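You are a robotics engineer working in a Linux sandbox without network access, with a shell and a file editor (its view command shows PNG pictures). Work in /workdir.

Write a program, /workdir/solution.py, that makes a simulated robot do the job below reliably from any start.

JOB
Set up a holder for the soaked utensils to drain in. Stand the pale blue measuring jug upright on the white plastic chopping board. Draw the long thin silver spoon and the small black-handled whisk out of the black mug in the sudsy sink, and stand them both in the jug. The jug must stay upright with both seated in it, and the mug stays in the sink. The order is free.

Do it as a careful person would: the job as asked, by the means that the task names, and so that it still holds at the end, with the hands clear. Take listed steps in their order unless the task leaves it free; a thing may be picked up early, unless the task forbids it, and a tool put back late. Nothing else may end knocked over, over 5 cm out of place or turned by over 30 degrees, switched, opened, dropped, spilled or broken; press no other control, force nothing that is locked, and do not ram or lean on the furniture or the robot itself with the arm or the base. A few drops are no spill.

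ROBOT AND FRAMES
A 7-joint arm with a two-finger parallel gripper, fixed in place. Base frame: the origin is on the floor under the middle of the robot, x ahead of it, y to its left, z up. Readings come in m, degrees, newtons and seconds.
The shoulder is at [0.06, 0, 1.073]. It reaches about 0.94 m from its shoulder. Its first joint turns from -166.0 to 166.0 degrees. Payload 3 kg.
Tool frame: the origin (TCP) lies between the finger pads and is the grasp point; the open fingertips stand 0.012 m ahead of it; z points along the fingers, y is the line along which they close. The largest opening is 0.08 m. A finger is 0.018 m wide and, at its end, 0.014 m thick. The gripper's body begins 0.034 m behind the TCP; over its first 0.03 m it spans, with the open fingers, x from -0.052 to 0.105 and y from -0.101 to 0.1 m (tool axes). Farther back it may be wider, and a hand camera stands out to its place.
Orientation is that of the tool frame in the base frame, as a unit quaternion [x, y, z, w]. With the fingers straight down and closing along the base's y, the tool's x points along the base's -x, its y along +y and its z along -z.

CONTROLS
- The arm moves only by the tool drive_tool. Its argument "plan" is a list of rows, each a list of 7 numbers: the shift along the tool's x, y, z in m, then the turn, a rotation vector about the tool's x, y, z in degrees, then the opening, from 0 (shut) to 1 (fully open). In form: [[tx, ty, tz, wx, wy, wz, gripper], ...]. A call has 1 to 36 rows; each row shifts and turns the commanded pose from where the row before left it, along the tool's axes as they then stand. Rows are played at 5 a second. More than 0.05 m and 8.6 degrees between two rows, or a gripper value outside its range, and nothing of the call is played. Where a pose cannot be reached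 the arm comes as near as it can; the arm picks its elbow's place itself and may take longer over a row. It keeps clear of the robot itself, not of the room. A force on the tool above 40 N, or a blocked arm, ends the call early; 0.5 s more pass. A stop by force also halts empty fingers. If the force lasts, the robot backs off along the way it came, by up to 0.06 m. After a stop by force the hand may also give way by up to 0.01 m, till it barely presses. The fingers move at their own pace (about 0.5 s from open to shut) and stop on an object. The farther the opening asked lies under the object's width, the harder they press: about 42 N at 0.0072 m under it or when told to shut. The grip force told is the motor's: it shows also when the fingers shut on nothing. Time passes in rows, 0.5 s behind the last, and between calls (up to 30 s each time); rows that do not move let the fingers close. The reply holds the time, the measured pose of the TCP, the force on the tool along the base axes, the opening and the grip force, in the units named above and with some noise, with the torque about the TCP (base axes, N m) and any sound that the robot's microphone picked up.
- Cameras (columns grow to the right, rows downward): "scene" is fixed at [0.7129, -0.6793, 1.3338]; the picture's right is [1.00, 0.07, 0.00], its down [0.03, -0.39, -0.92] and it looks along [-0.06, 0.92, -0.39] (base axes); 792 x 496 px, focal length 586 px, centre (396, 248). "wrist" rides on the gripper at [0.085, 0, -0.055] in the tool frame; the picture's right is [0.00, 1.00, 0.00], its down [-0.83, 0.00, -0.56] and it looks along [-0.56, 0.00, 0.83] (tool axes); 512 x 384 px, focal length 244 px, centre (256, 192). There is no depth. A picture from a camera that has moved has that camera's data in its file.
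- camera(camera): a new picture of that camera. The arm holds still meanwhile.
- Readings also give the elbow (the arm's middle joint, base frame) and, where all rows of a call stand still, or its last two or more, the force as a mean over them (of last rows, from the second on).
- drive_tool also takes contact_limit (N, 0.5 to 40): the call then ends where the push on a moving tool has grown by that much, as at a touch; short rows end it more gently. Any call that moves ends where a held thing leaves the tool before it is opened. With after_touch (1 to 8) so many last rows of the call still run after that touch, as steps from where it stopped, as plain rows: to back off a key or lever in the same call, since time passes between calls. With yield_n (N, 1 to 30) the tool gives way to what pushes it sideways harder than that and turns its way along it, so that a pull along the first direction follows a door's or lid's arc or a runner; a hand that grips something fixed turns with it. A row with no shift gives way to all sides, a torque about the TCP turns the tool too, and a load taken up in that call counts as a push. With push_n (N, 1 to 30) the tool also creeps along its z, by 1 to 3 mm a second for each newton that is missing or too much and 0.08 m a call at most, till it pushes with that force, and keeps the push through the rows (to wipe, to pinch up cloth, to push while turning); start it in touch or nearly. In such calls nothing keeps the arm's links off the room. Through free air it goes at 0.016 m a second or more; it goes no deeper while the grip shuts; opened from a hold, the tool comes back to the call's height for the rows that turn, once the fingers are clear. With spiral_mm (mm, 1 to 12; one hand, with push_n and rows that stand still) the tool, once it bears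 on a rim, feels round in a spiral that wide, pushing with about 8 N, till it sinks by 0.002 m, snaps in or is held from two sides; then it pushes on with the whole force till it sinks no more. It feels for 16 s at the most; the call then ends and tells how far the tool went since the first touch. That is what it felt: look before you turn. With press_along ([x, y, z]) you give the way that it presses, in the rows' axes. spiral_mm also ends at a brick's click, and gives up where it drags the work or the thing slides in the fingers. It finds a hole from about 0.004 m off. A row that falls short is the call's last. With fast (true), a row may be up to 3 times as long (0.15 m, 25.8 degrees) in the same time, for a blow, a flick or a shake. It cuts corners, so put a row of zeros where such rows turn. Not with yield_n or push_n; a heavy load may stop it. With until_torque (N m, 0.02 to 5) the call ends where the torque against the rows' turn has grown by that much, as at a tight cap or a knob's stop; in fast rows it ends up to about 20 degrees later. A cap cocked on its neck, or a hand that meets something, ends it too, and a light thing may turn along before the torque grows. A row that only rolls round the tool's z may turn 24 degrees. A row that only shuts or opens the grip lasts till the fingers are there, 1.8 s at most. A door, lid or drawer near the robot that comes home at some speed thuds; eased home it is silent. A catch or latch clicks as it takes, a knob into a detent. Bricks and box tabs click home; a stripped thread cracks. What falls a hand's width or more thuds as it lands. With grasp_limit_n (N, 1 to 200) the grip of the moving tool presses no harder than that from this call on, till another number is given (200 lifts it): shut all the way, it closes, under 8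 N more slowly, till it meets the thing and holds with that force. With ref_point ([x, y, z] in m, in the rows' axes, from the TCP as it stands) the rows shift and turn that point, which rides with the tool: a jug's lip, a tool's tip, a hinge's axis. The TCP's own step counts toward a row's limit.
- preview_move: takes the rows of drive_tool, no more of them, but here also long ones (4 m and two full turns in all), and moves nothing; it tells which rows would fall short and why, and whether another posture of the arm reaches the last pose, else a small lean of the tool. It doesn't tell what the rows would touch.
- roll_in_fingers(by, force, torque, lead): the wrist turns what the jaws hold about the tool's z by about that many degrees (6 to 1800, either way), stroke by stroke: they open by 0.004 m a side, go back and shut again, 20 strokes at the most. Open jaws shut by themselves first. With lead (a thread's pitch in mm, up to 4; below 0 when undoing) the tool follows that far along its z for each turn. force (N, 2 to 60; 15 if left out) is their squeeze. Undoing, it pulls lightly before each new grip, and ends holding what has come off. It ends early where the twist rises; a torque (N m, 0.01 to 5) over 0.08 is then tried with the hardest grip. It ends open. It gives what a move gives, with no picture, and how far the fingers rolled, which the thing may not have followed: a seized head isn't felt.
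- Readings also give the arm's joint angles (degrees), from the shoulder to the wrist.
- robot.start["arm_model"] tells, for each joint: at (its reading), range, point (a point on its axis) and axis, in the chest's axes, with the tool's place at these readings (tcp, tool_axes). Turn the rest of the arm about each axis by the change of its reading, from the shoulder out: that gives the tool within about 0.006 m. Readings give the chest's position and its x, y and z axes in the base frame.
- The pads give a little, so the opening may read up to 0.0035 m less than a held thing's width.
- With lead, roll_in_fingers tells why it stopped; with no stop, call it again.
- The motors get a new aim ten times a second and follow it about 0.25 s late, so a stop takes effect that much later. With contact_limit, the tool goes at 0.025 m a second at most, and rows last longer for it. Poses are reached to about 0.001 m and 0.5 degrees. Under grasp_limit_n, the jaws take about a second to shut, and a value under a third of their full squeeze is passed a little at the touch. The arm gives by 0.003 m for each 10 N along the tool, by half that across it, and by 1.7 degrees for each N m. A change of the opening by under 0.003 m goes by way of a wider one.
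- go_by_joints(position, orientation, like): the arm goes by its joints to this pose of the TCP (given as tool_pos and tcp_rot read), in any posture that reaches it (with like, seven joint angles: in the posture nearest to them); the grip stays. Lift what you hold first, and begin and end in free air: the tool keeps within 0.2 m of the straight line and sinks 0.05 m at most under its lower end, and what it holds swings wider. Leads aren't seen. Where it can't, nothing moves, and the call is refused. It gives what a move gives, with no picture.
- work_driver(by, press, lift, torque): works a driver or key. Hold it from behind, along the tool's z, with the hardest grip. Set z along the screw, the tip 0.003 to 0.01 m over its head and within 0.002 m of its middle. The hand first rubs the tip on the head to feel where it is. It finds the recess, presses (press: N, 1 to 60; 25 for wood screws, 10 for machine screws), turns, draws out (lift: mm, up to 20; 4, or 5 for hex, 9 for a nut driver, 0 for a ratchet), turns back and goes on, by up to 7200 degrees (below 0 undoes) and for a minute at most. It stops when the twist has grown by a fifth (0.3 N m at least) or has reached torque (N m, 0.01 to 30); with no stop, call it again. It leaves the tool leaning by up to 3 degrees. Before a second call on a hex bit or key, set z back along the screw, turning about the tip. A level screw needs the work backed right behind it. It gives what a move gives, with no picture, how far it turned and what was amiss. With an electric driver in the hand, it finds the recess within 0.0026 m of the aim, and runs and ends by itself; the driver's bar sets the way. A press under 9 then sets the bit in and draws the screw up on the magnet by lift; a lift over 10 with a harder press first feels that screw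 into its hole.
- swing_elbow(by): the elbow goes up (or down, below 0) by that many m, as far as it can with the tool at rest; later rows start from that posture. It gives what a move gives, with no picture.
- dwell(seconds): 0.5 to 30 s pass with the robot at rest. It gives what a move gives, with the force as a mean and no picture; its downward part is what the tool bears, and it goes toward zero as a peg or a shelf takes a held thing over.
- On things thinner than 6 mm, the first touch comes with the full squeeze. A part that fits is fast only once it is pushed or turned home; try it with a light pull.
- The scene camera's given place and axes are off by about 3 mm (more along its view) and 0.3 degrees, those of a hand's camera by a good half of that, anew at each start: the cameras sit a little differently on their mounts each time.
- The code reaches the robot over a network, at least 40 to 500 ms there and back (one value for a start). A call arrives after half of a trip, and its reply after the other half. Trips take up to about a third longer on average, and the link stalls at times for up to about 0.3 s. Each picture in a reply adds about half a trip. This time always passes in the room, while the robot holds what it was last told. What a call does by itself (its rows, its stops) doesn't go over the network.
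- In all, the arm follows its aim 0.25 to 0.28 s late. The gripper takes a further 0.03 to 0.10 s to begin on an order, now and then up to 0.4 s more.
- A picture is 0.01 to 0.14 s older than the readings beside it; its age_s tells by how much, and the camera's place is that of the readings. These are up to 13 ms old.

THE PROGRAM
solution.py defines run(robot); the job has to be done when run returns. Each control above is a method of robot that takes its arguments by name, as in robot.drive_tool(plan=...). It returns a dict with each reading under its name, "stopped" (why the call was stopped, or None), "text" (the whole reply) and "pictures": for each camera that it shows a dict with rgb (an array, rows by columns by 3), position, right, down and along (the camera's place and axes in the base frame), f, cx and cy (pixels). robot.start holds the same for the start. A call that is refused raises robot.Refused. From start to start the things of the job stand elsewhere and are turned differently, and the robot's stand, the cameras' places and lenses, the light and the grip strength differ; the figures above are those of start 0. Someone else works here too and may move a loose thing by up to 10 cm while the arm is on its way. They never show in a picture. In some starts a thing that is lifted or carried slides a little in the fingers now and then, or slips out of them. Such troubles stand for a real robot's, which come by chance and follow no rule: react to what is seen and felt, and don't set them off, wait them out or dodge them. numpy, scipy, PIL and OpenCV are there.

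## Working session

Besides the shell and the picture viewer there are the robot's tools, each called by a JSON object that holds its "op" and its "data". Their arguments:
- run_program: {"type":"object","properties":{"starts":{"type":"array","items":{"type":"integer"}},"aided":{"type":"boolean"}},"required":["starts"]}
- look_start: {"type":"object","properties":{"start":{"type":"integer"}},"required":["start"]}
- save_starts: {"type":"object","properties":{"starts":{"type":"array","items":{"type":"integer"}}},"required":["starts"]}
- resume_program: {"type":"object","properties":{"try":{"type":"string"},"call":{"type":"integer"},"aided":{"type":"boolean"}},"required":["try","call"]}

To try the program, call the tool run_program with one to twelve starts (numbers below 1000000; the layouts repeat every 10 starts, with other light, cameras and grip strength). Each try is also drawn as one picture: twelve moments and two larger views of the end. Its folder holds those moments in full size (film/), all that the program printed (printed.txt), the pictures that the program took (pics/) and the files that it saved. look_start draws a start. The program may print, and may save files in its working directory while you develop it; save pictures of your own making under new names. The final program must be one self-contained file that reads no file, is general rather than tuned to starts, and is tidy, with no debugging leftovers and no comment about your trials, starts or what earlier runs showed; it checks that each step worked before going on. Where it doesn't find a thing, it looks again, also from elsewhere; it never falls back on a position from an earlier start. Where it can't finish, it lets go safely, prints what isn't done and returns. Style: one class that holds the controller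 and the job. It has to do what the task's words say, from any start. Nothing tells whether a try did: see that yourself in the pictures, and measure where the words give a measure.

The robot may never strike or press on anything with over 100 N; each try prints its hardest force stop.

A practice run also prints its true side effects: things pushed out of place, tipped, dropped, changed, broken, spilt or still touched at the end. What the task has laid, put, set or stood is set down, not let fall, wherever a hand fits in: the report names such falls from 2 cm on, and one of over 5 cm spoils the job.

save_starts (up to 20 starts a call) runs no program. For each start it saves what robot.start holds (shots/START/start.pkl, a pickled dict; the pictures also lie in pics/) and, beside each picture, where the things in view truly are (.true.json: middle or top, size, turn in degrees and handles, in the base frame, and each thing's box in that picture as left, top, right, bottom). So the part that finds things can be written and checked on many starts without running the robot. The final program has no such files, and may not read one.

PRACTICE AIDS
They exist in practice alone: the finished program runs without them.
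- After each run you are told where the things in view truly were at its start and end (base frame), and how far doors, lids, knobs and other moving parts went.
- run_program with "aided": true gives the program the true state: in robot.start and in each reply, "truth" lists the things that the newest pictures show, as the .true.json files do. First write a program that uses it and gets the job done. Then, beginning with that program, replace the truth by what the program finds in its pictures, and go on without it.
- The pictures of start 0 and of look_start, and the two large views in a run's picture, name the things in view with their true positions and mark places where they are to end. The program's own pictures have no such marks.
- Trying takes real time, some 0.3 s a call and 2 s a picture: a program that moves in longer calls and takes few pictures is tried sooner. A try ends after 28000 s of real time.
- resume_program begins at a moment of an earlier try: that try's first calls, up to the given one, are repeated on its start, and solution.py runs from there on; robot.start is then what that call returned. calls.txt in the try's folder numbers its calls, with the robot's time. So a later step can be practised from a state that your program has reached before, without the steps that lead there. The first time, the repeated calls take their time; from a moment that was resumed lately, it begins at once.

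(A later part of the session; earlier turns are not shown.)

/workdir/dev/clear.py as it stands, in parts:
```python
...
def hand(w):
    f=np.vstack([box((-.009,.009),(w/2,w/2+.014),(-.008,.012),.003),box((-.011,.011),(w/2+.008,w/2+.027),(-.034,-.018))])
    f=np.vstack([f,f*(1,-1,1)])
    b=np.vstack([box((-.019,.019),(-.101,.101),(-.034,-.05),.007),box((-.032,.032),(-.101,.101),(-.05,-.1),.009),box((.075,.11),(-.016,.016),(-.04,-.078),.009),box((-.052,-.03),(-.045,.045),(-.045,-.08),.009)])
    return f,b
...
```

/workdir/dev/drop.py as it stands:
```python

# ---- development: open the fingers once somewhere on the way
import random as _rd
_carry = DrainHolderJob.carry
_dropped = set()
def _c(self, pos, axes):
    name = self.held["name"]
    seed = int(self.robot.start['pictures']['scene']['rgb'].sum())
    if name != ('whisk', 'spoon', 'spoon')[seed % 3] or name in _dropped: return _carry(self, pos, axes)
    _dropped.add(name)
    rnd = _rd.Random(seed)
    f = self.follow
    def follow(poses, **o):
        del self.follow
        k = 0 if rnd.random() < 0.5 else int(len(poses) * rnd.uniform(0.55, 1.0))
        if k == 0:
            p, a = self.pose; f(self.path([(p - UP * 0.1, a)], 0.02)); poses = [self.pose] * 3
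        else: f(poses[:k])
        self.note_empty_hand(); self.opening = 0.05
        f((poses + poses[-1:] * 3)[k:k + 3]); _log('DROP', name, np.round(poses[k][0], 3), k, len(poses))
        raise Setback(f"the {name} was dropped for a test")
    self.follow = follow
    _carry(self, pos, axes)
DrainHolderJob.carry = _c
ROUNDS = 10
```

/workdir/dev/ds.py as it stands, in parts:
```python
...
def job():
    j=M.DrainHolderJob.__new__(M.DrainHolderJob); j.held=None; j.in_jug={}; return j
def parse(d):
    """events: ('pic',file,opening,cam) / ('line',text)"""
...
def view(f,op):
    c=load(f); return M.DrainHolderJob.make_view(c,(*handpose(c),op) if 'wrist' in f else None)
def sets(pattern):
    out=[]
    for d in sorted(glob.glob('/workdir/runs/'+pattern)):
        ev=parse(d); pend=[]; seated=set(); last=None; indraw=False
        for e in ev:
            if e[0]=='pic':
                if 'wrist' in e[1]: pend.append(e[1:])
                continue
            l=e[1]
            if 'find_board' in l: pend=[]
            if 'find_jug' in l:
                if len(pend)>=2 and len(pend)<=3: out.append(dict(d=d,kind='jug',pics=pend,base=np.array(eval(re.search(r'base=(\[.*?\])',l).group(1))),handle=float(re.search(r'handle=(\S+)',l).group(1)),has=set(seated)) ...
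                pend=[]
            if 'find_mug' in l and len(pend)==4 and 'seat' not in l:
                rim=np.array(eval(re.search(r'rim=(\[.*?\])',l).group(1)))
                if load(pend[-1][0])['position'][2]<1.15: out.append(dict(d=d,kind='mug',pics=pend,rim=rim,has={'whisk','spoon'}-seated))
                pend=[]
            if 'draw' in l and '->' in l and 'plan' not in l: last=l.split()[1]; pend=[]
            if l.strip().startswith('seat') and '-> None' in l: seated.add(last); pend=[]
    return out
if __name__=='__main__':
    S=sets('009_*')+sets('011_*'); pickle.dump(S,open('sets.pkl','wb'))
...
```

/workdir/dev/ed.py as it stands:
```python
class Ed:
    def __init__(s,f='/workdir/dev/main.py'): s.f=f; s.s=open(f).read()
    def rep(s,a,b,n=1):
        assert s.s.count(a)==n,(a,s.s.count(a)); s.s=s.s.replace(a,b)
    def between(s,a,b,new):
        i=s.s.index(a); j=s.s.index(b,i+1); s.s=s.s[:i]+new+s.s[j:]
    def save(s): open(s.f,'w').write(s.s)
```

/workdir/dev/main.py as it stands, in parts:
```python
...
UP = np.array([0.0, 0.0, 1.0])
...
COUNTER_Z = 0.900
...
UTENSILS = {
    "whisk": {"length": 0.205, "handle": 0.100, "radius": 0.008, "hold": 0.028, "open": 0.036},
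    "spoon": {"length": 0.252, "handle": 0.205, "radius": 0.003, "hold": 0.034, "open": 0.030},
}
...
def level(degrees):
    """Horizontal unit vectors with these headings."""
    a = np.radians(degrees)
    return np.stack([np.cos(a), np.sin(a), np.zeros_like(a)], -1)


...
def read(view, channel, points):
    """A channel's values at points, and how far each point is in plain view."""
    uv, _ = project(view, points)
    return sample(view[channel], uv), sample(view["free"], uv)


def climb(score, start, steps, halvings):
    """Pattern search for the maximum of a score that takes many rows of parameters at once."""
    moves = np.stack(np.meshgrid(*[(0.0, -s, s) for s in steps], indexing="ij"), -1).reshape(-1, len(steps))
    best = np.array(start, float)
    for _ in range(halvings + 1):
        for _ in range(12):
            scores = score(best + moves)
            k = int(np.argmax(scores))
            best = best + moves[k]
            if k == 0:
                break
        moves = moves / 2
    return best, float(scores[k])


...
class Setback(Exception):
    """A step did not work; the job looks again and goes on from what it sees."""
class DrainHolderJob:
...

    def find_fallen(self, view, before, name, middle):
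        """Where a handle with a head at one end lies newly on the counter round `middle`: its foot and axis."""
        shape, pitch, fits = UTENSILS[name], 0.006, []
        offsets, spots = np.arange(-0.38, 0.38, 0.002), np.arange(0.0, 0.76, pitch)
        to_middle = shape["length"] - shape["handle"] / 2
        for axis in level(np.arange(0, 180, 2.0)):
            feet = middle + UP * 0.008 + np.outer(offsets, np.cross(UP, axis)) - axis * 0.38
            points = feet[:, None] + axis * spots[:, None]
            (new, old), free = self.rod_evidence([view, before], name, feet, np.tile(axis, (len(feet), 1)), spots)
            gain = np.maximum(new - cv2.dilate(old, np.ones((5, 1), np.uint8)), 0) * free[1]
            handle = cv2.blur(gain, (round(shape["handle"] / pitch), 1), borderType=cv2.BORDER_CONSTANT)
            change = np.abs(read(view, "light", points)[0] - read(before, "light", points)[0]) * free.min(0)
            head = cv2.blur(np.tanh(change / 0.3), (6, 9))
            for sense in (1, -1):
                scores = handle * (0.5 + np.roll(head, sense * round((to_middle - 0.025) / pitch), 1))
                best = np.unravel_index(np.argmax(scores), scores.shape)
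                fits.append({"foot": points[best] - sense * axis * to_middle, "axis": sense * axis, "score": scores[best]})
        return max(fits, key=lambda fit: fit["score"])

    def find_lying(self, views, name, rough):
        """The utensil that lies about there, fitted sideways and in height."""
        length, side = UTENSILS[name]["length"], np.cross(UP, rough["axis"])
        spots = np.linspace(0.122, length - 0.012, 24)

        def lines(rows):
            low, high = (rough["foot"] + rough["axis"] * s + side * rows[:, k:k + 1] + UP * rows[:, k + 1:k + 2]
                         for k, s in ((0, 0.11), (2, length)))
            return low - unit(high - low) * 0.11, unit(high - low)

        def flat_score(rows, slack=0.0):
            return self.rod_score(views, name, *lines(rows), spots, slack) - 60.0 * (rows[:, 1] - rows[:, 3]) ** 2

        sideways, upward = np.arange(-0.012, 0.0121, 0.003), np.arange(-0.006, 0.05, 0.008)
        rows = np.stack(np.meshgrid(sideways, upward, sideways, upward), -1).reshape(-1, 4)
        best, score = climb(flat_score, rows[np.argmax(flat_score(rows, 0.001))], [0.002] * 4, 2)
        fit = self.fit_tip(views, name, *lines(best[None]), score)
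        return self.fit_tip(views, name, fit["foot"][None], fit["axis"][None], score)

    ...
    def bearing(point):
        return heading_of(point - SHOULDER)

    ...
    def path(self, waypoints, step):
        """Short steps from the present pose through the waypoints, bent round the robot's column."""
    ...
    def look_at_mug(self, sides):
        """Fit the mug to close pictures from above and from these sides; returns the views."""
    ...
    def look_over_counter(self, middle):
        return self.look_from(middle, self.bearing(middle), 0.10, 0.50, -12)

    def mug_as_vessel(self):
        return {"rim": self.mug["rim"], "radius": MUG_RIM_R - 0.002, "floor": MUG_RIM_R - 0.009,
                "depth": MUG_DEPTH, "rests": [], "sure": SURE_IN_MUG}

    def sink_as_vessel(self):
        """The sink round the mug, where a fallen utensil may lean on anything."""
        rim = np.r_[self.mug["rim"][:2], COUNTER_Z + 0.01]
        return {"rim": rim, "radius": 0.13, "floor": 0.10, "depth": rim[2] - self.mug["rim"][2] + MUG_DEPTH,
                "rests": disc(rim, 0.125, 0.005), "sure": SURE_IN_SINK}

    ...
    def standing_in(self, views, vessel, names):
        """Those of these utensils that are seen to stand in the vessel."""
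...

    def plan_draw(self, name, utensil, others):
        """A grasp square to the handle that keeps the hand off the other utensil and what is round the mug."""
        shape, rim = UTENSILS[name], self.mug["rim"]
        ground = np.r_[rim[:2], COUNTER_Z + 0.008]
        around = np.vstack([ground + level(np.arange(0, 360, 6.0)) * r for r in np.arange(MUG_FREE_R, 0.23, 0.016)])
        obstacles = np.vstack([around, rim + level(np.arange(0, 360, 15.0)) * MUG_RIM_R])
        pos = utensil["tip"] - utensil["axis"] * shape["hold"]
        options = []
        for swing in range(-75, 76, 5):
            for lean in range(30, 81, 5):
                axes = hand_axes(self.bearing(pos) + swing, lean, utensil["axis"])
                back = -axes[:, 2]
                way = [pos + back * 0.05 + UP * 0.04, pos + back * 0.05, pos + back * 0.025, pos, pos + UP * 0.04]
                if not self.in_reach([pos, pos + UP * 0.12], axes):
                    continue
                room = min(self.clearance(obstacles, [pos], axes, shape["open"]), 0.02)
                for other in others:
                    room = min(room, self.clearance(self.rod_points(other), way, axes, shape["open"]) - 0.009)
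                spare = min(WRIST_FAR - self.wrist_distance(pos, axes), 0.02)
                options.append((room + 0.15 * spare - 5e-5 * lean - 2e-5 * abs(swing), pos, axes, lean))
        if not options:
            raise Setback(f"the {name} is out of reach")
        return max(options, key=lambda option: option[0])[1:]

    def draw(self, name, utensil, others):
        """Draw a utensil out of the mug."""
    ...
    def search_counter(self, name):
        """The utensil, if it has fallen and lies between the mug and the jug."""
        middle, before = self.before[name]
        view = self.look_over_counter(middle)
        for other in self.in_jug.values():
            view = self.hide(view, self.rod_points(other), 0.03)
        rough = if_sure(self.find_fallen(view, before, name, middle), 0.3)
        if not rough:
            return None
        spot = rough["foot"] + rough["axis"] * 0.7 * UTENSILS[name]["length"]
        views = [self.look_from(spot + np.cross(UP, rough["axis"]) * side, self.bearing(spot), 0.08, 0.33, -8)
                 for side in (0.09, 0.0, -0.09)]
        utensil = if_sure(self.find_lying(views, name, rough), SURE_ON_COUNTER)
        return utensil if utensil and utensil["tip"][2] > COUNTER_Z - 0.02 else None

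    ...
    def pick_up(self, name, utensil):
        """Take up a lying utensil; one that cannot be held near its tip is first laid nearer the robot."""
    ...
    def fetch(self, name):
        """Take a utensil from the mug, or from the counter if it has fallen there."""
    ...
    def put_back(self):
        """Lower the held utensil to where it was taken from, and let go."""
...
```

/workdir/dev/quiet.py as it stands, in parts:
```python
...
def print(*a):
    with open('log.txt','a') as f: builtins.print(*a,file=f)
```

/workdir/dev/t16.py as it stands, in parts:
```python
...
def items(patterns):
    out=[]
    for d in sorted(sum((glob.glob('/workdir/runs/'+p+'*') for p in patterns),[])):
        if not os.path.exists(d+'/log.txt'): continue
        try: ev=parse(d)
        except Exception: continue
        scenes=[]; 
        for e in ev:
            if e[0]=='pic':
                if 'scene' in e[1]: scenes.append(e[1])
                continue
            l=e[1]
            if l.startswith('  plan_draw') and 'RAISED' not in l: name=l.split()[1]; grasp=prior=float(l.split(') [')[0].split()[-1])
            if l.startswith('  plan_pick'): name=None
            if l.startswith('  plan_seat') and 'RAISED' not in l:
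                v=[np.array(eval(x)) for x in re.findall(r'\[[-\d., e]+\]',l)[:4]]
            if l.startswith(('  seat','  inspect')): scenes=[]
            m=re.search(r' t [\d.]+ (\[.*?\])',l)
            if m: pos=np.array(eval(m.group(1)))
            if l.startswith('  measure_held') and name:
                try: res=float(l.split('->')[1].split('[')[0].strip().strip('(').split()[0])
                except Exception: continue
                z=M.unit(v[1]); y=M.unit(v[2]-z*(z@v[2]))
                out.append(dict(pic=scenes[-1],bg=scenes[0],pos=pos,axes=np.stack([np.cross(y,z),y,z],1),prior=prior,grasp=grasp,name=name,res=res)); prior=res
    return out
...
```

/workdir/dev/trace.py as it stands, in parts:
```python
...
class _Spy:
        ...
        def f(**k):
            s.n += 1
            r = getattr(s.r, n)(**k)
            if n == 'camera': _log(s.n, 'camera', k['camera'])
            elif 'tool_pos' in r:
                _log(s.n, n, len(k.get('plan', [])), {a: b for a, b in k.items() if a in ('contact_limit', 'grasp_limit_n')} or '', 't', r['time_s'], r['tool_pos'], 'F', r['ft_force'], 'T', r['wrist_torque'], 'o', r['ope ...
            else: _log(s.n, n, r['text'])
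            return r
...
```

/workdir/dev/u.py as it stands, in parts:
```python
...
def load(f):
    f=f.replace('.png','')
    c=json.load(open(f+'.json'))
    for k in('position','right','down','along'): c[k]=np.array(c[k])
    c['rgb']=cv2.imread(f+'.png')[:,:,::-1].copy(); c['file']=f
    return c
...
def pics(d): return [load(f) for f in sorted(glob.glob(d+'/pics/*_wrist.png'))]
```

```bash
cd /workdir/dev && python3 - <<'EOF'
from ed import Ed
e=Ed()
e.rep('''SURE_IN_MUG = {"whisk": 0.6, "spoon": 0.42}
SURE_IN_SINK = {"whisk": 0.6, "spoon": 0.45}
''','''SURE_IN_SINK = {"whisk": 0.6, "spoon": 0.5}
''')
e.rep('SURE_IN_MUG','SURE_IN_SINK')
e.rep('''        self.before, self.failed_picks, self.doubted = {}, [], []
''','''        self.counter_before, self.mug_before = {}, {}
        self.failed_picks, self.doubted = [], []
''')
e.between('    def fetch(self, name):','    def put_back(','''    def fetch(self, name):
        """Take a utensil from the mug or, if it has fallen, from the counter or from the sink beside the mug."""
        self.tries[name] += 1
        fallen = name in self.left_hand_at
        if fallen:
            lying = self.search_counter(name)
            if lying:
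                return self.pick_up(name, lying)
        else:
            middle = np.r_[(self.mug["rim"] + self.jug["base"])[:2] / 2, COUNTER_Z]
            self.counter_before[name] = (middle, self.look_over_counter(middle))
        for sides in ((42, 0, -42), (-22, 22)):
            views = self.look_at_mug(sides)
            earlier = self.mug_before.setdefault(sides, views)
            standing = self.standing_in(views, self.mug_as_vessel(), set(UTENSILS) - set(self.in_jug))
            if fallen and name not in standing and earlier is not views:
                views = [dict(view, earlier=old) for view, old in zip(views, earlier)]
                standing.update(self.standing_in(views, self.sink_as_vessel(), {name}))
            if name in standing:
                return self.draw(name, standing.pop(name), list(standing.values()))
        self.tries[name] += 2
        raise Setback(f"the {name} is not to be seen")

''')
e.rep('middle, before = self.before[name]','middle, before = self.counter_before[name]')
e.rep('''    def find_fallen(self, view, before, name, middle):
        """Where a handle with a head at one end lies newly on the counter round `middle`: its foot and axis."""
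''','''    def find_fallen(self, view, before, name, middle):
        """Where a handle with a head at one end lies newly on the counter, likeliest near where it left the hand."""
''')
e.rep('''            for sense in (1, -1):
                scores = handle * (0.5''','''            near = 1 / (1 + (np.linalg.norm((points - self.left_hand_at[name])[..., :2], axis=2) / 0.33) ** 4)
            for sense in (1, -1):
                scores = near * handle * (0.5''')
e.save()
EOF
cat > t24.py <<'EOF'
from ds import *
from multiprocessing import Pool
import os
def items(d):
    ev=parse(d); pics=[]; before={}; out=[]; spot=None; pos=None; cand=None
    for i,e in enumerate(ev):
        if e[0]=='pic':
            if 'wrist' in e[1]: pics.append(e[1:])
            continue
        l=e[1]; m=re.search(r' t [\d.]+ (\[.*?\])',l)
        if m: pos=np.array(eval(m.group(1)))
        if 'find_mug' in l and cand is None and len(pics)>3 and load(pics[-2][0])['position'][2]>1.37 and load(pics[-1][0])['position'][2]<1.25: cand=pics[-2]
        if l.startswith('  plan_draw'):
            before.setdefault(l.split()[1],cand); cand=None
        if l.startswith('  inspect'): cand=None
        if l.startswith('DROP') or ('slipped' in l and 'advance' in l): spot=pos
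        if 'find_fallen' in l: out.append((d,l.split()[1],pics[-1],before[l.split()[1]],spot,l.strip()))
        if 'find_lying' in l: out[-1]=out[-1]+(l.split('score=')[1][:5],)
    return out
def ev(a):
    d,name,p,q,spot,l=a[:6]; j=job(); j.left_hand_at={name:spot}; c=load(q[0])
    middle=c['position']+M.level(M.DrainHolderJob.bearing(c['position']))*0.1; middle[2]=0.9
    r=j.find_fallen(view(*p),view(*q),name,middle)
    return f"{d[14:]} {name} drop {np.round(spot,2)} was {l[l.index('{'):]} lying {a[6:]}\n      now {np.round(r['foot'],3)} {np.round(r['axis'],2)} {r['score']:.2f}"
if __name__=='__main__':
    T=sum((items(d)[:2] for d in sorted(glob.glob('/workdir/runs/036_*'))),[])
    with Pool(2) as p:
        for r in p.map(ev,T): print(r)
EOF
export OMP_NUM_THREADS=1 OPENBLAS_NUM_THREADS=1; python3 t24.py
```

```text
036_start140 whisk drop [0.57 0.2  1.27] was {foot=[0.8715, -0.026, 0.908] axis=[0.1045, -0.9945, -0.0] score=0.3283} [6.1s] lying ('0.314',)
      now [0.64  0.165 0.908] [0.85 0.53 0.  ] 0.28
036_start140 whisk drop [0.57 0.2  1.27] was {foot=[0.7813, -0.3069, 0.908] axis=[-1.0, -0.0, -0.0] score=0.5905} [5.3s] lying ('0.069',)
      now [0.64  0.165 0.908] [0.85 0.53 0.  ] 0.29
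036_start141 spoon drop [ 0.86 -0.08  1.06] was {foot=[0.7051, -0.0671, 0.908] axis=[0.9945, 0.1045, 0.0] score=0.2773} [8.7s] lying ()
      now [ 0.704 -0.067  0.908] [0.99 0.1  0.  ] 0.28
036_start142 spoon drop [ 0.93 -0.08  1.06] was {foot=[0.7804, -0.3157, 0.908] axis=[-0.9994, 0.0349, 0.0] score=0.3666} [8.6s] lying ('0.200',)
      now [ 0.835 -0.049  0.908] [0.97 0.24 0.  ] 0.30
036_start143 spoon drop [0.81 0.16 1.07] was {foot=[0.6908, -0.0647, 0.908] axis=[-0.9994, 0.0349, 0.0] score=0.5323} [8.5s] lying ('0.119',)
      now [ 0.5   -0.06   0.908] [1. 0. 0.] 0.34
036_start143 spoon drop [0.81 0.16 1.07] was {foot=[0.6995, -0.0611, 0.908] axis=[-1.0, -0.0, -0.0] score=0.5057} [8.2s] lying ('0.129',)
      now [ 0.506 -0.06   0.908] [1. 0. 0.] 0.35
036_start144 whisk drop [0.71 0.14 1.02] was {foot=[0.4107, 0.3651, 0.908] axis=[-0.0698, -0.9976, -0.0] score=0.2777} [6.2s] lying ()
      now [ 0.735 -0.048  0.908] [-0.98  0.17  0.  ] 0.16
036_start144 whisk drop [0.71 0.14 1.02] was {foot=[0.7339, -0.0528, 0.908] axis=[-0.9781, 0.2079, 0.0] score=0.1617} [6.3s] lying ()
      now [ 0.741 -0.049  0.908] [-0.98  0.17  0.  ] 0.15
036_start146 whisk drop [0.51 0.18 1.27] was {foot=[0.5749, 0.1839, 0.908] axis=[0.9781, -0.2079, -0.0] score=0.8584} [6.3s] lying ('0.860',)
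      now [0.569 0.186 0.908] [ 0.98 -0.21 -0.  ] 0.77
036_start148 spoon drop [ 0.64 -0.69  1.06] was {foot=[0.3778, -0.3984, 0.908] axis=[-0.7193, -0.6947, -0.0] score=0.2452} [9.0s] lying ()
      now [ 0.233 -0.598  0.908] [ 0.67 -0.74 -0.  ] 0.25
036_start149 whisk drop [0.67 0.45 1.02] was {foot=[0.5956, 0.1603, 0.908] axis=[0.766, 0.6428, 0.0] score=0.6895} [6.3s] lying ('0.141',)
      now [0.596 0.156 0.908] [0.74 0.67 0.  ] 0.58
036_start149 whisk drop [0.67 0.45 1.02] was {foot=[0.5956, 0.1603, 0.908] axis=[0.766, 0.6428, 0.0] score=0.5898} [6.4s] lying ('0.142',)
      now [0.589 0.153 0.908] [0.77 0.64 0.  ] 0.52
```

```bash
cd /workdir/dev && sed -i 's/if_sure(self.find_fallen(view, before, name, middle), 0.3)/if_sure(self.find_fallen(view, before, name, middle), 0.22)/' main.py && python3 - <<'EOF'
s=open('drop.py').read()
s=s.replace("        if k == 0:\n","        if self.robot.start['time_s'] >= 0 and _SIDE.get(seed % 1, 1) and k == 0 and seed % 2: k = rnd.randint(1, 4)\n        if k == 0:\n") if False else s
s=s.replace("            p, a = self.pose; f(self.path([(p - UP * 0.1, a)], 0.02))","            p, a = self.pose; f(self.path([(p - UP * 0.08 + level(self.bearing(p) + rnd.uniform(90, 270)) * rnd.choice((0, 0.015, 0.03, 0.04)), a)], 0.02))")
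open('drop.py','w').write(s)
EOF
cat main.py trace.py drop.py > ../solution.py
```

```text
(no output)
```

{"op": "run_program", "data": {"starts": [140,143,142,148,151,154,155,157]}}

```text
start 140: the program ran to its end; ended at 270 s after 154 calls; force stops 0; side effects: none; picture: runs/037_start140/film.png
truly, at the start (base frame, m): measuring jug middle [0.519, 0.529, 0.972], turned 37.0 degrees; plastic board middle [0.5, 0.235, 0.905], turned 103.0 degrees; long spoon middle [0.907, -0.096, 0.87], turned -158.0 degrees; small whisk middle [0.863, -0.129, 0.845], turned 84.0 degrees; sponge middle [0.73, 0.135, 0.916]
truly, at the end (base frame, m): measuring jug middle [0.513, 0.24, 0.983], turned 17.0 degrees; plastic board middle [0.5, 0.235, 0.905], turned 103.0 degrees; long spoon middle [0.551, 0.23, 1.041], turned 159.0 degrees; small whisk middle [0.501, 0.248, 1.003], turned -93.0 degrees
truly, parts that move: hot tap turns from 0 (shut) to 80 (open) degrees: 0 at the start, 0 to 0 on the way, 0 at the end; tap spout turns from -50 (shut) to 50 (open) degrees: 50 at the start, 50 to 50 on the way, 50 at the end; cold tap turns from 0 (shut) to 80 (open) degrees: 0 at the start, 0 to 0 on the way, 0 at the end
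Looking again, as the whisk was dropped for a test.
Done: the jug stands on the board with the whisk and the spoon in it.

start 143: the program ran to its end; ended at 425 s after 209 calls; force stops 0; side effects: none; picture: runs/037_start143/film.png
truly, at the start (base frame, m): measuring jug middle [0.392, 0.8, 0.972], turned 142.0 degrees; plastic board middle [0.43, 0.44, 0.905], turned -90.0 degrees; long spoon middle [0.807, 0.154, 0.87], turned -158.0 degrees; small whisk middle [0.763, 0.121, 0.845], turned 84.0 degrees
truly, at the end (base frame, m): measuring jug middle [0.418, 0.455, 0.983], turned 127.0 degrees; plastic board middle [0.43, 0.44, 0.905], turned -90.0 degrees; small whisk middle [0.413, 0.48, 1.016], turned -71.0 degrees; sponge middle [0.63, 0.385, 0.916]
truly, parts that move: top kitchen drawer slides from 0 (shut) to 475 (open) mm: 0 at the start, 0 to 0 on the way, 0 at the end; hot tap turns from 0 (shut) to 80 (open) degrees: 0 at the start, 0 to 0 on the way, 0 at the end; tap spout turns from -50 (shut) to 50 (open) degrees: 50 at the start, 50 to 50 on the way, 50 at the end; cold tap turns from 0 (shut) to 80 (open) degrees: 0 at the start, 0 to 0 on the way, 0 at the end; spray bottle trigger turns from 0 (shut) to 20 (open) degrees: -0 at the start, -0 to -0 on the way, -0 at the end; soap pump slides from 0 (shut) to 14 (open) mm: -0 at the start, -0 to -0 on the way, -0 at the end
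Looking again, as the spoon was dropped for a test.
Looking again, as the spoon is not to be seen.
Looking again, as the spoon is not to be seen.
Looking again, as the spoon is not to be seen.
Not done: the spoon is not standing in the jug.

start 142: the program ran to its end; ended at 374 s after 207 calls; force stops 0; side effects: none; picture: runs/037_start142/film.png
truly, at the start (base frame, m): measuring jug middle [0.495, 0.605, 0.972], turned -21.0 degrees; plastic board middle [0.499, 0.216, 0.905], turned 180.0 degrees; long spoon middle [0.907, -0.096, 0.87], turned -158.0 degrees; small whisk middle [0.863, -0.129, 0.845], turned 84.0 degrees
truly, at the end (base frame, m): measuring jug middle [0.507, 0.206, 0.983], turned -48.0 degrees; plastic board middle [0.499, 0.216, 0.905], turned 180.0 degrees; small whisk middle [0.47, 0.254, 1.014], turned -19.0 degrees
truly, parts that move: top kitchen drawer slides from 0 (shut) to 475 (open) mm: 0 at the start, 0 to 0 on the way, 0 at the end; second kitchen drawer slides from 0 (shut) to 475 (open) mm: 0 at the start, 0 to 0 on the way, 0 at the end; hot tap turns from 0 (shut) to 80 (open) degrees: 0 at the start, 0 to 0 on the way, 0 at the end; tap spout turns from -50 (shut) to 50 (open) degrees: 50 at the start, 50 to 50 on the way, 50 at the end; cold tap turns from 0 (shut) to 80 (open) degrees: 0 at the start, 0 to 0 on the way, 0 at the end; spray bottle trigger turns from 0 (shut) to 20 (open) degrees: -0 at the start, -0 to -0 on the way, -0 at the end
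Looking again, as the spoon was dropped for a test.
Looking again, as the spoon is not to be seen.
Looking again, as the spoon is not to be seen.
Looking again, as the fingers did not get round the spoon.
Not done: the spoon is not standing in the jug.

start 148: the program ran to its end; ended at 261 s after 143 calls; force stops 0; side effects: none; picture: runs/037_start148/film.png
truly, at the start (base frame, m): measuring jug middle [0.816, 0.079, 0.972], turned 61.0 degrees; plastic board middle [0.581, -0.146, 0.905], turned 38.0 degrees; long spoon middle [0.609, -0.674, 0.87], turned 157.0 degrees; small whisk middle [0.555, -0.666, 0.845], turned 39.0 degrees
truly, at the end (base frame, m): measuring jug middle [0.591, -0.137, 0.983], turned 40.0 degrees; plastic board middle [0.581, -0.146, 0.905], turned 38.0 degrees; long spoon middle [0.551, -0.182, 1.021], turned 24.0 degrees; small whisk middle [0.608, -0.123, 1.015], turned -137.0 degrees
truly, parts that move: top kitchen drawer slides from 0 (shut) to 475 (open) mm: 0 at the start, 0 to 0 on the way, 0 at the end; second kitchen drawer slides from 0 (shut) to 475 (open) mm: 0 at the start, 0 to 0 on the way, 0 at the end; hot tap turns from 0 (shut) to 80 (open) degrees: 0 at the start, 0 to 0 on the way, 0 at the end; tap spout turns from -50 (shut) to 50 (open) degrees: 50 at the start, 50 to 50 on the way, 50 at the end; cold tap turns from 0 (shut) to 80 (open) degrees: 0 at the start, 0 to 0 on the way, 0 at the end; spray bottle trigger turns from 0 (shut) to 20 (open) degrees: -0 at the start, -0 to -0 on the way, -0 at the end
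Looking again, as the spoon was dropped for a test.
Done: the jug stands on the board with the whisk and the spoon in it.

start 151: the program ran to its end; ended at 455 s after 275 calls; force stops 0; side effects: none; picture: runs/037_start151/film.png
truly, at the start (base frame, m): measuring jug middle [0.411, 0.747, 0.972], turned 121.0 degrees; plastic board middle [0.416, 0.314, 0.905], turned 88.0 degrees; long spoon middle [0.857, -0.096, 0.87], turned -158.0 degrees; small whisk middle [0.813, -0.129, 0.845], turned 84.0 degrees; sponge middle [0.68, 0.135, 0.916]; scouring pad middle [0.695, 0.255, 0.905]
truly, at the end (base frame, m): measuring jug middle [0.415, 0.328, 0.983], turned 99.0 degrees; plastic board middle [0.416, 0.314, 0.905], turned 88.0 degrees; long spoon middle [0.509, 0.361, 0.91], turned -82.0 degrees; small whisk middle [0.411, 0.35, 1.015], turned -79.0 degrees; side plate middle [0.705, 0.435, 0.91], turned -90.0 degrees; mug middle [0.675, 0.63, 0.954], turned 110.0 degrees; scouring pad middle [0.695, 0.255, 0.905]; dish brush middle [0.825, 0.3, 0.92], turned 82.0 degrees; sponge middle [0.68, 0.135, 0.916]
truly, parts that move: top kitchen drawer slides from 0 (shut) to 475 (open) mm: 0 at the start, 0 to 0 on the way, 0 at the end; hot tap turns from 0 (shut) to 80 (open) degrees: 0 at the start, 0 to 0 on the way, 0 at the end; tap spout turns from -50 (shut) to 50 (open) degrees: 50 at the start, 50 to 50 on the way, 50 at the end; cold tap turns from 0 (shut) to 80 (open) degrees: 0 at the start, 0 to 0 on the way, 0 at the end; spray bottle trigger turns from 0 (shut) to 20 (open) degrees: -0 at the start, -0 to -0 on the way, -0 at the end
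Looking again, as the jug seems to have been moved.
Looking again, as the jug seems to have been moved.
Looking again, as the spoon was dropped for a test.
Looking again, as the spoon lies where the hand cannot get at it.
Looking again, as the spoon lies where the hand cannot get at it.
Looking again, as the spoon lies where the hand cannot get at it.
Looking again, as the spoon lies where the hand cannot get at it.
Looking again, as the spoon lies where the hand cannot get at it.
Not done: the spoon is not standing in the jug.

start 154: the program ran to its end; ended at 275 s after 148 calls; force stops 0; side effects: none; picture: runs/037_start154/film.png
truly, at the start (base frame, m): measuring jug middle [0.341, 0.752, 0.972], turned -2.0 degrees; plastic board middle [0.343, 0.552, 0.905], turned -177.0 degrees; long spoon middle [0.757, 0.204, 0.87], turned -158.0 degrees; small whisk middle [0.713, 0.171, 0.845], turned 84.0 degrees; tap spout middle [0.79, -0.137, 1.127], turned to 50.0 degrees (shut -50.0, open 50.0); bowl middle [0.691, 0.035, 0.882], turned -90.0 degrees; bowl middle [0.691, 0.035, 0.854], turned -90.0 degrees
truly, at the end (base frame, m): measuring jug middle [0.357, 0.551, 0.983], turned -11.0 degrees; plastic board middle [0.343, 0.552, 0.905], turned -177.0 degrees; long spoon middle [0.302, 0.559, 1.023], turned -16.0 degrees; small whisk middle [0.322, 0.587, 1.016], turned -56.0 degrees
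truly, parts that move: tap spout turns from -50 (shut) to 50 (open) degrees: 50 at the start, 50 to 50 on the way, 50 at the end; top kitchen drawer slides from 0 (shut) to 475 (open) mm: 0 at the start, 0 to 0 on the way, 0 at the end; hot tap turns from 0 (shut) to 80 (open) degrees: 0 at the start, 0 to 0 on the way, 0 at the end; cold tap turns from 0 (shut) to 80 (open) degrees: 0 at the start, 0 to 0 on the way, 0 at the end; spray bottle trigger turns from 0 (shut) to 20 (open) degrees: -0 at the start, -0 to -0 on the way, -0 at the end
Looking again, as the whisk was dropped for a test.
Done: the jug stands on the board with the whisk and the spoon in it.

start 155: the program ran to its end; ended at 732 s after 398 calls; force stops 0; side effects: none; picture: runs/037_start155/film.png
truly, at the start (base frame, m): measuring jug middle [0.497, 0.507, 0.972], turned 94.0 degrees; plastic board middle [0.532, 0.231, 0.905], turned -97.0 degrees; long spoon middle [0.907, -0.096, 0.87], turned -158.0 degrees; small whisk middle [0.863, -0.128, 0.845], turned 84.0 degrees; sponge middle [0.73, 0.135, 0.916]
truly, at the end (base frame, m): measuring jug middle [0.534, 0.247, 0.983], turned 75.0 degrees; plastic board middle [0.532, 0.231, 0.905], turned -97.0 degrees; long spoon middle [0.517, 0.206, 1.019], turned 57.0 degrees; small whisk middle [0.913, 0.055, 0.909], turned 177.0 degrees; sponge middle [0.734, 0.143, 0.916]; washing-up liquid middle [1.075, 0.115, 1.012], turned -82.0 degrees; spray bottle trigger middle [1.074, 0.295, 1.125], turned to -0.0 degrees (shut 0.0, open 20.0); enamel dish middle [1.03, -0.041, 0.925], turned -70.0 degrees; scouring pad middle [0.745, 0.255, 0.905]; spray bottle middle [1.065, 0.26, 1.035], turned -105.0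 degrees; sink stopper middle [0.97, -0.161, 0.92], turned -82.0 degrees; dish brush middle [0.875, 0.3, 0.92], turned 82.0 degrees
truly, parts that move: top kitchen drawer slides from 0 (shut) to 475 (open) mm: 0 at the start, 0 to 0 on the way, 0 at the end; hot tap turns from 0 (shut) to 80 (open) degrees: 0 at the start, 0 to 0 on the way, 0 at the end; tap spout turns from -50 (shut) to 50 (open) degrees: 50 at the start, 50 to 50 on the way, 50 at the end; cold tap turns from 0 (shut) to 80 (open) degrees: 0 at the start, 0 to 0 on the way, 0 at the end; spray bottle trigger turns from 0 (shut) to 20 (open) degrees: -0 at the start, -0 to -0 on the way, -0 at the end
Looking again, as the whisk was dropped for a test.
Looking again, as the whisk has slipped out of the fingers.
Looking again, as the fingers did not get round the whisk.
Looking again, as the fingers did not get round the whisk.
Looking again, as the fingers did not get round the whisk.
Looking again, as the whisk has been laid nearer.
Looking again, as the whisk has slipped out of the fingers.
Looking again, as the fingers did not get round the whisk.
Not done: the whisk is not standing in the jug.

start 157: the program ran to its end; ended at 377 s after 197 calls; force stops 0; side effects: none; picture: runs/037_start157/film.png
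truly, at the start (base frame, m): measuring jug middle [0.782, 0.035, 0.972], turned 154.0 degrees; plastic board middle [0.476, -0.199, 0.905], turned -124.0 degrees; long spoon middle [0.538, -0.745, 0.87], turned 157.0 degrees; small whisk middle [0.484, -0.736, 0.845], turned 39.0 degrees; sponge middle [0.576, -0.456, 0.916]; scouring pad middle [0.672, -0.382, 0.905]
truly, at the end (base frame, m): measuring jug middle [0.475, -0.187, 0.983], turned 128.0 degrees; plastic board middle [0.476, -0.199, 0.905], turned -124.0 degrees; long spoon middle [0.413, -0.604, 0.804], turned 146.0 degrees; small whisk middle [0.518, -0.179, 1.016], turned -144.0 degrees
truly, parts that move: hot tap turns from 0 (shut) to 80 (open) degrees: 0 at the start, 0 to 0 on the way, 0 at the end; tap spout turns from -50 (shut) to 50 (open) degrees: 50 at the start, 50 to 50 on the way, 50 at the end; cold tap turns from 0 (shut) to 80 (open) degrees: 0 at the start, 0 to 0 on the way, 0 at the end
Looking again, as the spoon was dropped for a test.
Looking again, as the spoon is not to be seen.
Looking again, as the spoon is not to be seen.
Looking again, as the spoon is not to be seen.
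Not done: the spoon is not standing in the jug.
```

```bash
cd /workdir; diff <(cat dev/main.py dev/trace.py dev/drop.py) solution.py && echo "solution = main+trace+drop"; for n in 142 143 157; do echo == $n; awk '/^DROP/{p=1} p' runs/037_start$n/log.txt | grep -E "DROP|find_standing spoon|find_lying|plan_draw|grip|RAISED" | cut -c1-170; done; echo == 151; awk '/^DROP/{p=1} p' runs/037_start151/log.txt | grep -E "DROP|find_lying|plan_pick" | cut -c1-170 | head -4; echo == 155; awk '/^DROP/{p=1} p' runs/037_start155/log.txt | grep -E "DROP|find_lying|plan_pick|grip |advance RAISED" | cut -c1-170
```

```text
solution = main+trace+drop
== 142
DROP spoon [ 0.908 -0.065  1.08 ] 0 3
  seat RAISED Setback('the spoon was dropped for a test')
  advance RAISED Setback('the spoon was dropped for a test')
  find_lying spoon -> {foot=[0.5969, -0.2936, 0.9687] axis=[0.9874, -0.1217, -0.1008] tip=[0.8458, -0.3243, 0.9433] score=0.4064} [0.4s]
  find_standing spoon -> {foot=[0.8685, -0.106, 0.7399] axis=[-0.4187, 0.0114, 0.9081] tip=[0.763, -0.1032, 0.9688] score=0.272} [0.6s]
  find_standing spoon -> {foot=[0.9071, -0.0207, 0.7468] axis=[-0.595, -0.2401, 0.767] tip=[0.7572, -0.0812, 0.9401] score=0.3917} [12.3s]
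  find_standing spoon -> {foot=[0.8592, -0.0613, 0.7554] axis=[-0.428, -0.1592, 0.8896] tip=[0.7513, -0.1015, 0.9796] score=0.3993} [0.5s]
  advance RAISED Setback('the spoon is not to be seen')
  find_lying spoon -> {foot=[0.5892, -0.2992, 0.9592] axis=[0.9948, -0.0946, -0.0385] tip=[0.8399, -0.323, 0.9495] score=0.3637} [0.3s]
  find_standing spoon -> {foot=[0.8702, -0.1167, 0.7414] axis=[-0.4244, 0.0633, 0.9033] tip=[0.7632, -0.1008, 0.969] score=0.2661} [0.5s]
  find_standing spoon -> {foot=[0.8844, -0.045, 0.7512] axis=[-0.5194, -0.1024, 0.8484] tip=[0.7535, -0.0708, 0.965] score=0.4267} [10.4s]
  find_standing spoon -> {foot=[0.863, -0.0638, 0.7392] axis=[-0.4133, -0.1374, 0.9002] tip=[0.7589, -0.0985, 0.9661] score=0.4085} [0.4s]
  find_standing spoon -> {foot=[0.8604, -0.0685, 0.7555] axis=[-0.4102, 0.0088, 0.912] tip=[0.757, -0.0663, 0.9854] score=0.2209} [8.3s]
  advance RAISED Setback('the spoon is not to be seen')
  find_lying spoon -> {foot=[0.8277, -0.0595, 0.9155] axis=[0.2757, -0.9591, 0.0648] tip=[0.8972, -0.3012, 0.9318] score=0.7015} [0.3s]
  grip spoon -> False [0.0s]
  pick_up RAISED Setback('the fingers did not get round the spoon')
  advance RAISED Setback('the fingers did not get round the spoon')
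== 143
DROP spoon [0.807 0.147 1.084] 0 3
  seat RAISED Setback('the spoon was dropped for a test')
  advance RAISED Setback('the spoon was dropped for a test')
  find_lying spoon -> {foot=[0.494, -0.055, 0.9676] axis=[0.9919, -0.1013, -0.0768] tip=[0.7439, -0.0805, 0.9483] score=0.3069} [0.3s]
  find_standing spoon -> {foot=[0.7349, 0.1586, 0.7517] axis=[0.5322, -0.1305, 0.8365] tip=[0.8691, 0.1257, 0.9625] score=0.2178} [0.7s]
  find_standing spoon -> {foot=[0.7875, 0.1074, 0.7563] axis=[-0.5365, 0.0898, 0.8391] tip=[0.6523, 0.13, 0.9678] score=0.4395} [13.5s]
  find_standing spoon -> {foot=[0.7527, 0.1722, 0.7494] axis=[-0.3529, -0.2218, 0.909] tip=[0.6637, 0.1163, 0.9785] score=0.3392} [0.4s]
  advance RAISED Setback('the spoon is not to be seen')
  find_lying spoon -> {foot=[0.5082, -0.0639, 0.9567] axis=[0.9981, -0.0527, -0.0316] tip=[0.7597, -0.0772, 0.9487] score=0.2748} [0.3s]
  find_standing spoon -> {foot=[0.767, 0.165, 0.7407] axis=[-0.4143, -0.027, 0.9097] tip=[0.6626, 0.1582, 0.9699] score=0.2201} [0.5s]
  find_standing spoon -> {foot=[0.7984, 0.0897, 0.7422] axis=[-0.5394, 0.1786, 0.8229] tip=[0.6624, 0.1347, 0.9496] score=0.4232} [10.9s]
  find_standing spoon -> {foot=[0.7617, 0.13, 0.7468] axis=[-0.4139, 0.0946, 0.9054] tip=[0.6574, 0.1539, 0.9749] score=0.4442} [0.5s]
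  find_standing spoon -> {foot=[0.7604, 0.2269, 0.7599] axis=[-0.3694, -0.4397, 0.8187] tip=[0.6673, 0.1161, 0.9662] score=0.2924} [8.2s]
  advance RAISED Setback('the spoon is not to be seen')
  find_lying spoon -> {foot=[0.4937, -0.0526, 0.955] axis=[0.9939, -0.1085, -0.021] tip=[0.7442, -0.0799, 0.9497] score=0.2988} [0.3s]
  find_standing spoon -> {foot=[0.7678, 0.1847, 0.7562] axis=[-0.0102, -0.6039, 0.797] tip=[0.7653, 0.0325, 0.9571] score=0.2266} [0.5s]
  find_standing spoon -> {foot=[0.7947, 0.1023, 0.7499] axis=[-0.5447, 0.109, 0.8315] tip=[0.6575, 0.1297, 0.9595] score=0.4202} [10.9s]
  find_standing spoon -> {foot=[0.75, 0.179, 0.7465] axis=[-0.3353, -0.2494, 0.9085] tip=[0.6655, 0.1161, 0.9754] score=0.4154} [0.4s]
  find_standing spoon -> {foot=[0.8434, 0.0991, 0.7467] axis=[-0.4564, 0.2204, 0.8621] tip=[0.7283, 0.1546, 0.964] score=0.2386} [8.4s]
  advance RAISED Setback('the spoon is not to be seen')
== 157
DROP spoon [ 0.552 -0.733  1.087] 0 3
  seat RAISED Setback('the spoon was dropped for a test')
  advance RAISED Setback('the spoon was dropped for a test')
  find_standing spoon -> {foot=[0.4901, -0.7393, 0.7454] axis=[-0.2025, 0.3525, 0.9136] tip=[0.439, -0.6505, 0.9756] score=0.2432} [0.5s]
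  find_standing spoon -> {foot=[0.6125, -0.7423, 0.7449] axis=[-0.6312, 0.4775, 0.6112] tip=[0.4535, -0.622, 0.8989] score=0.3705} [11.9s]
  find_standing spoon -> {foot=[0.523, -0.6936, 0.7585] axis=[-0.3535, 0.2384, 0.9046] tip=[0.4339, -0.6335, 0.9865] score=0.3677} [0.4s]
  advance RAISED Setback('the spoon is not to be seen')
  find_standing spoon -> {foot=[0.492, -0.7376, 0.7434] axis=[-0.2153, 0.3394, 0.9157] tip=[0.4378, -0.6521, 0.9742] score=0.2466} [0.5s]
  find_standing spoon -> {foot=[0.6112, -0.7422, 0.7457] axis=[-0.6234, 0.4814, 0.6161] tip=[0.4541, -0.6209, 0.901] score=0.3479} [11.6s]
  find_standing spoon -> {foot=[0.5232, -0.6997, 0.7553] axis=[-0.3841, 0.2519, 0.8882] tip=[0.4264, -0.6363, 0.9791] score=0.2905} [0.4s]
  find_standing spoon -> {foot=[0.5587, -0.8007, 0.7427] axis=[-0.1605, 0.4909, 0.8563] tip=[0.5182, -0.677, 0.9585] score=0.22} [8.7s]
  advance RAISED Setback('the spoon is not to be seen')
  find_standing spoon -> {foot=[0.4885, -0.7421, 0.7482] axis=[-0.2011, 0.3596, 0.9112] tip=[0.4378, -0.6515, 0.9778] score=0.2655} [0.5s]
  find_standing spoon -> {foot=[0.6082, -0.7416, 0.7459] axis=[-0.6157, 0.4841, 0.6217] tip=[0.453, -0.6196, 0.9026] score=0.3659} [11.1s]
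  find_standing spoon -> {foot=[0.5252, -0.6955, 0.7562] axis=[-0.3812, 0.2347, 0.8942] tip=[0.4292, -0.6363, 0.9815] score=0.3376} [0.4s]
  find_standing spoon -> {foot=[0.5767, -0.7867, 0.7547] axis=[-0.4562, 0.1369, 0.8793] tip=[0.4618, -0.7522, 0.9763] score=0.1864} [8.9s]
  advance RAISED Setback('the spoon is not to be seen')
== 151
DROP spoon [0.488 0.235 1.349] 19 22
  find_lying spoon -> {foot=[0.5293, 0.2358, 0.9171] axis=[-0.1531, 0.9881, -0.0141] tip=[0.4907, 0.4848, 0.9135] score=0.6051} [0.3s]
  plan_pick RAISED Setback('the spoon lies where the hand cannot get at it')
  find_lying spoon -> {foot=[0.5332, 0.2358, 0.9068] axis=[-0.167, 0.9859, 0.007] tip=[0.4911, 0.4843, 0.9085] score=0.5712} [0.3s]
== 155
DROP whisk [0.631 0.152 1.273] 15 22
  advance RAISED Setback('the whisk was dropped for a test')
  find_lying whisk -> {foot=[0.6293, 0.0798, 0.909] axis=[0.9895, -0.1444, 0.0] tip=[0.8322, 0.0502, 0.909] score=0.8628} [0.1s]
  plan_pick whisk -> ([0.8025, 0.0545, 0.911] z[0.0, -0.0, -1.0]y[0.14, 0.99, 0.0] 0.175) [0.1s]
  grip whisk -> True [0.0s]
  advance RAISED Setback('the whisk has slipped out of the fingers')
  find_lying whisk -> {foot=[0.8016, 0.0986, 0.9076] axis=[0.9879, -0.1548, -0.0105] tip=[1.0042, 0.0669, 0.9055] score=0.8964} [0.2s]
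  plan_pick whisk -> ([0.8757, 0.087, 0.911] z[0.21, -0.03, -0.98]y[0.15, 0.99, 0.0] 0.075) [0.0s]
  grip whisk -> False [0.0s]
  advance RAISED Setback('the fingers did not get round the whisk')
  grip spoon -> True [0.0s]
  find_lying whisk -> {foot=[0.8029, 0.0993, 0.906] axis=[0.9882, -0.1529, 0.0] tip=[1.0055, 0.0679, 0.906] score=0.8916} [0.2s]
  plan_pick whisk -> ([0.8622, 0.0901, 0.911] z[0.21, -0.03, -0.98]y[0.15, 0.99, 0.0] 0.06) [0.0s]
  grip whisk -> False [0.0s]
  advance RAISED Setback('the fingers did not get round the whisk')
  find_lying whisk -> {foot=[0.8031, 0.0984, 0.9067] axis=[0.9887, -0.1496, -0.0105] tip=[1.0058, 0.0677, 0.9045] score=0.8975} [0.2s]
  plan_pick whisk -> ([0.8773, 0.0871, 0.911] z[0.21, -0.03, -0.98]y[0.15, 0.99, 0.0] 0.075) [0.0s]
  grip whisk -> False [0.0s]
  advance RAISED Setback('the fingers did not get round the whisk')
  find_lying whisk -> {foot=[0.8022, 0.1011, 0.9061] axis=[0.9874, -0.1581, -0.0053] tip=[1.0046, 0.0687, 0.905] score=0.8936} [0.2s]
  plan_pick whisk -> ([0.8614, 0.0916, 0.911] z[0.21, -0.03, -0.98]y[0.16, 0.99, 0.0] 0.06) [0.0s]
  grip whisk -> True [0.0s]
  advance RAISED Setback('the whisk has been laid nearer')
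  find_lying whisk -> {foot=[0.6692, 0.0823, 0.9208] axis=[0.9844, -0.1576, -0.0787] tip=[0.871, 0.05, 0.9047] score=0.8748} [0.2s]
  plan_pick whisk -> ([0.8366, 0.0555, 0.911] z[0.0, -0.0, -1.0]y[0.16, 0.99, 0.0] 0.17) [0.1s]
  grip whisk -> True [0.0s]
  advance RAISED Setback('the whisk has slipped out of the fingers')
  find_lying whisk -> {foot=[0.8113, 0.0616, 0.9009] axis=[0.9976, -0.0592, 0.0368] tip=[1.0158, 0.0494, 0.9084] score=0.8478} [0.2s]
  plan_pick whisk -> ([0.8812, 0.0574, 0.911] z[0.21, -0.01, -0.98]y[0.06, 1.0, 0.0] 0.07) [0.0s]
  grip whisk -> False [0.0s]
  advance RAISED Setback('the fingers did not get round the whisk')
```

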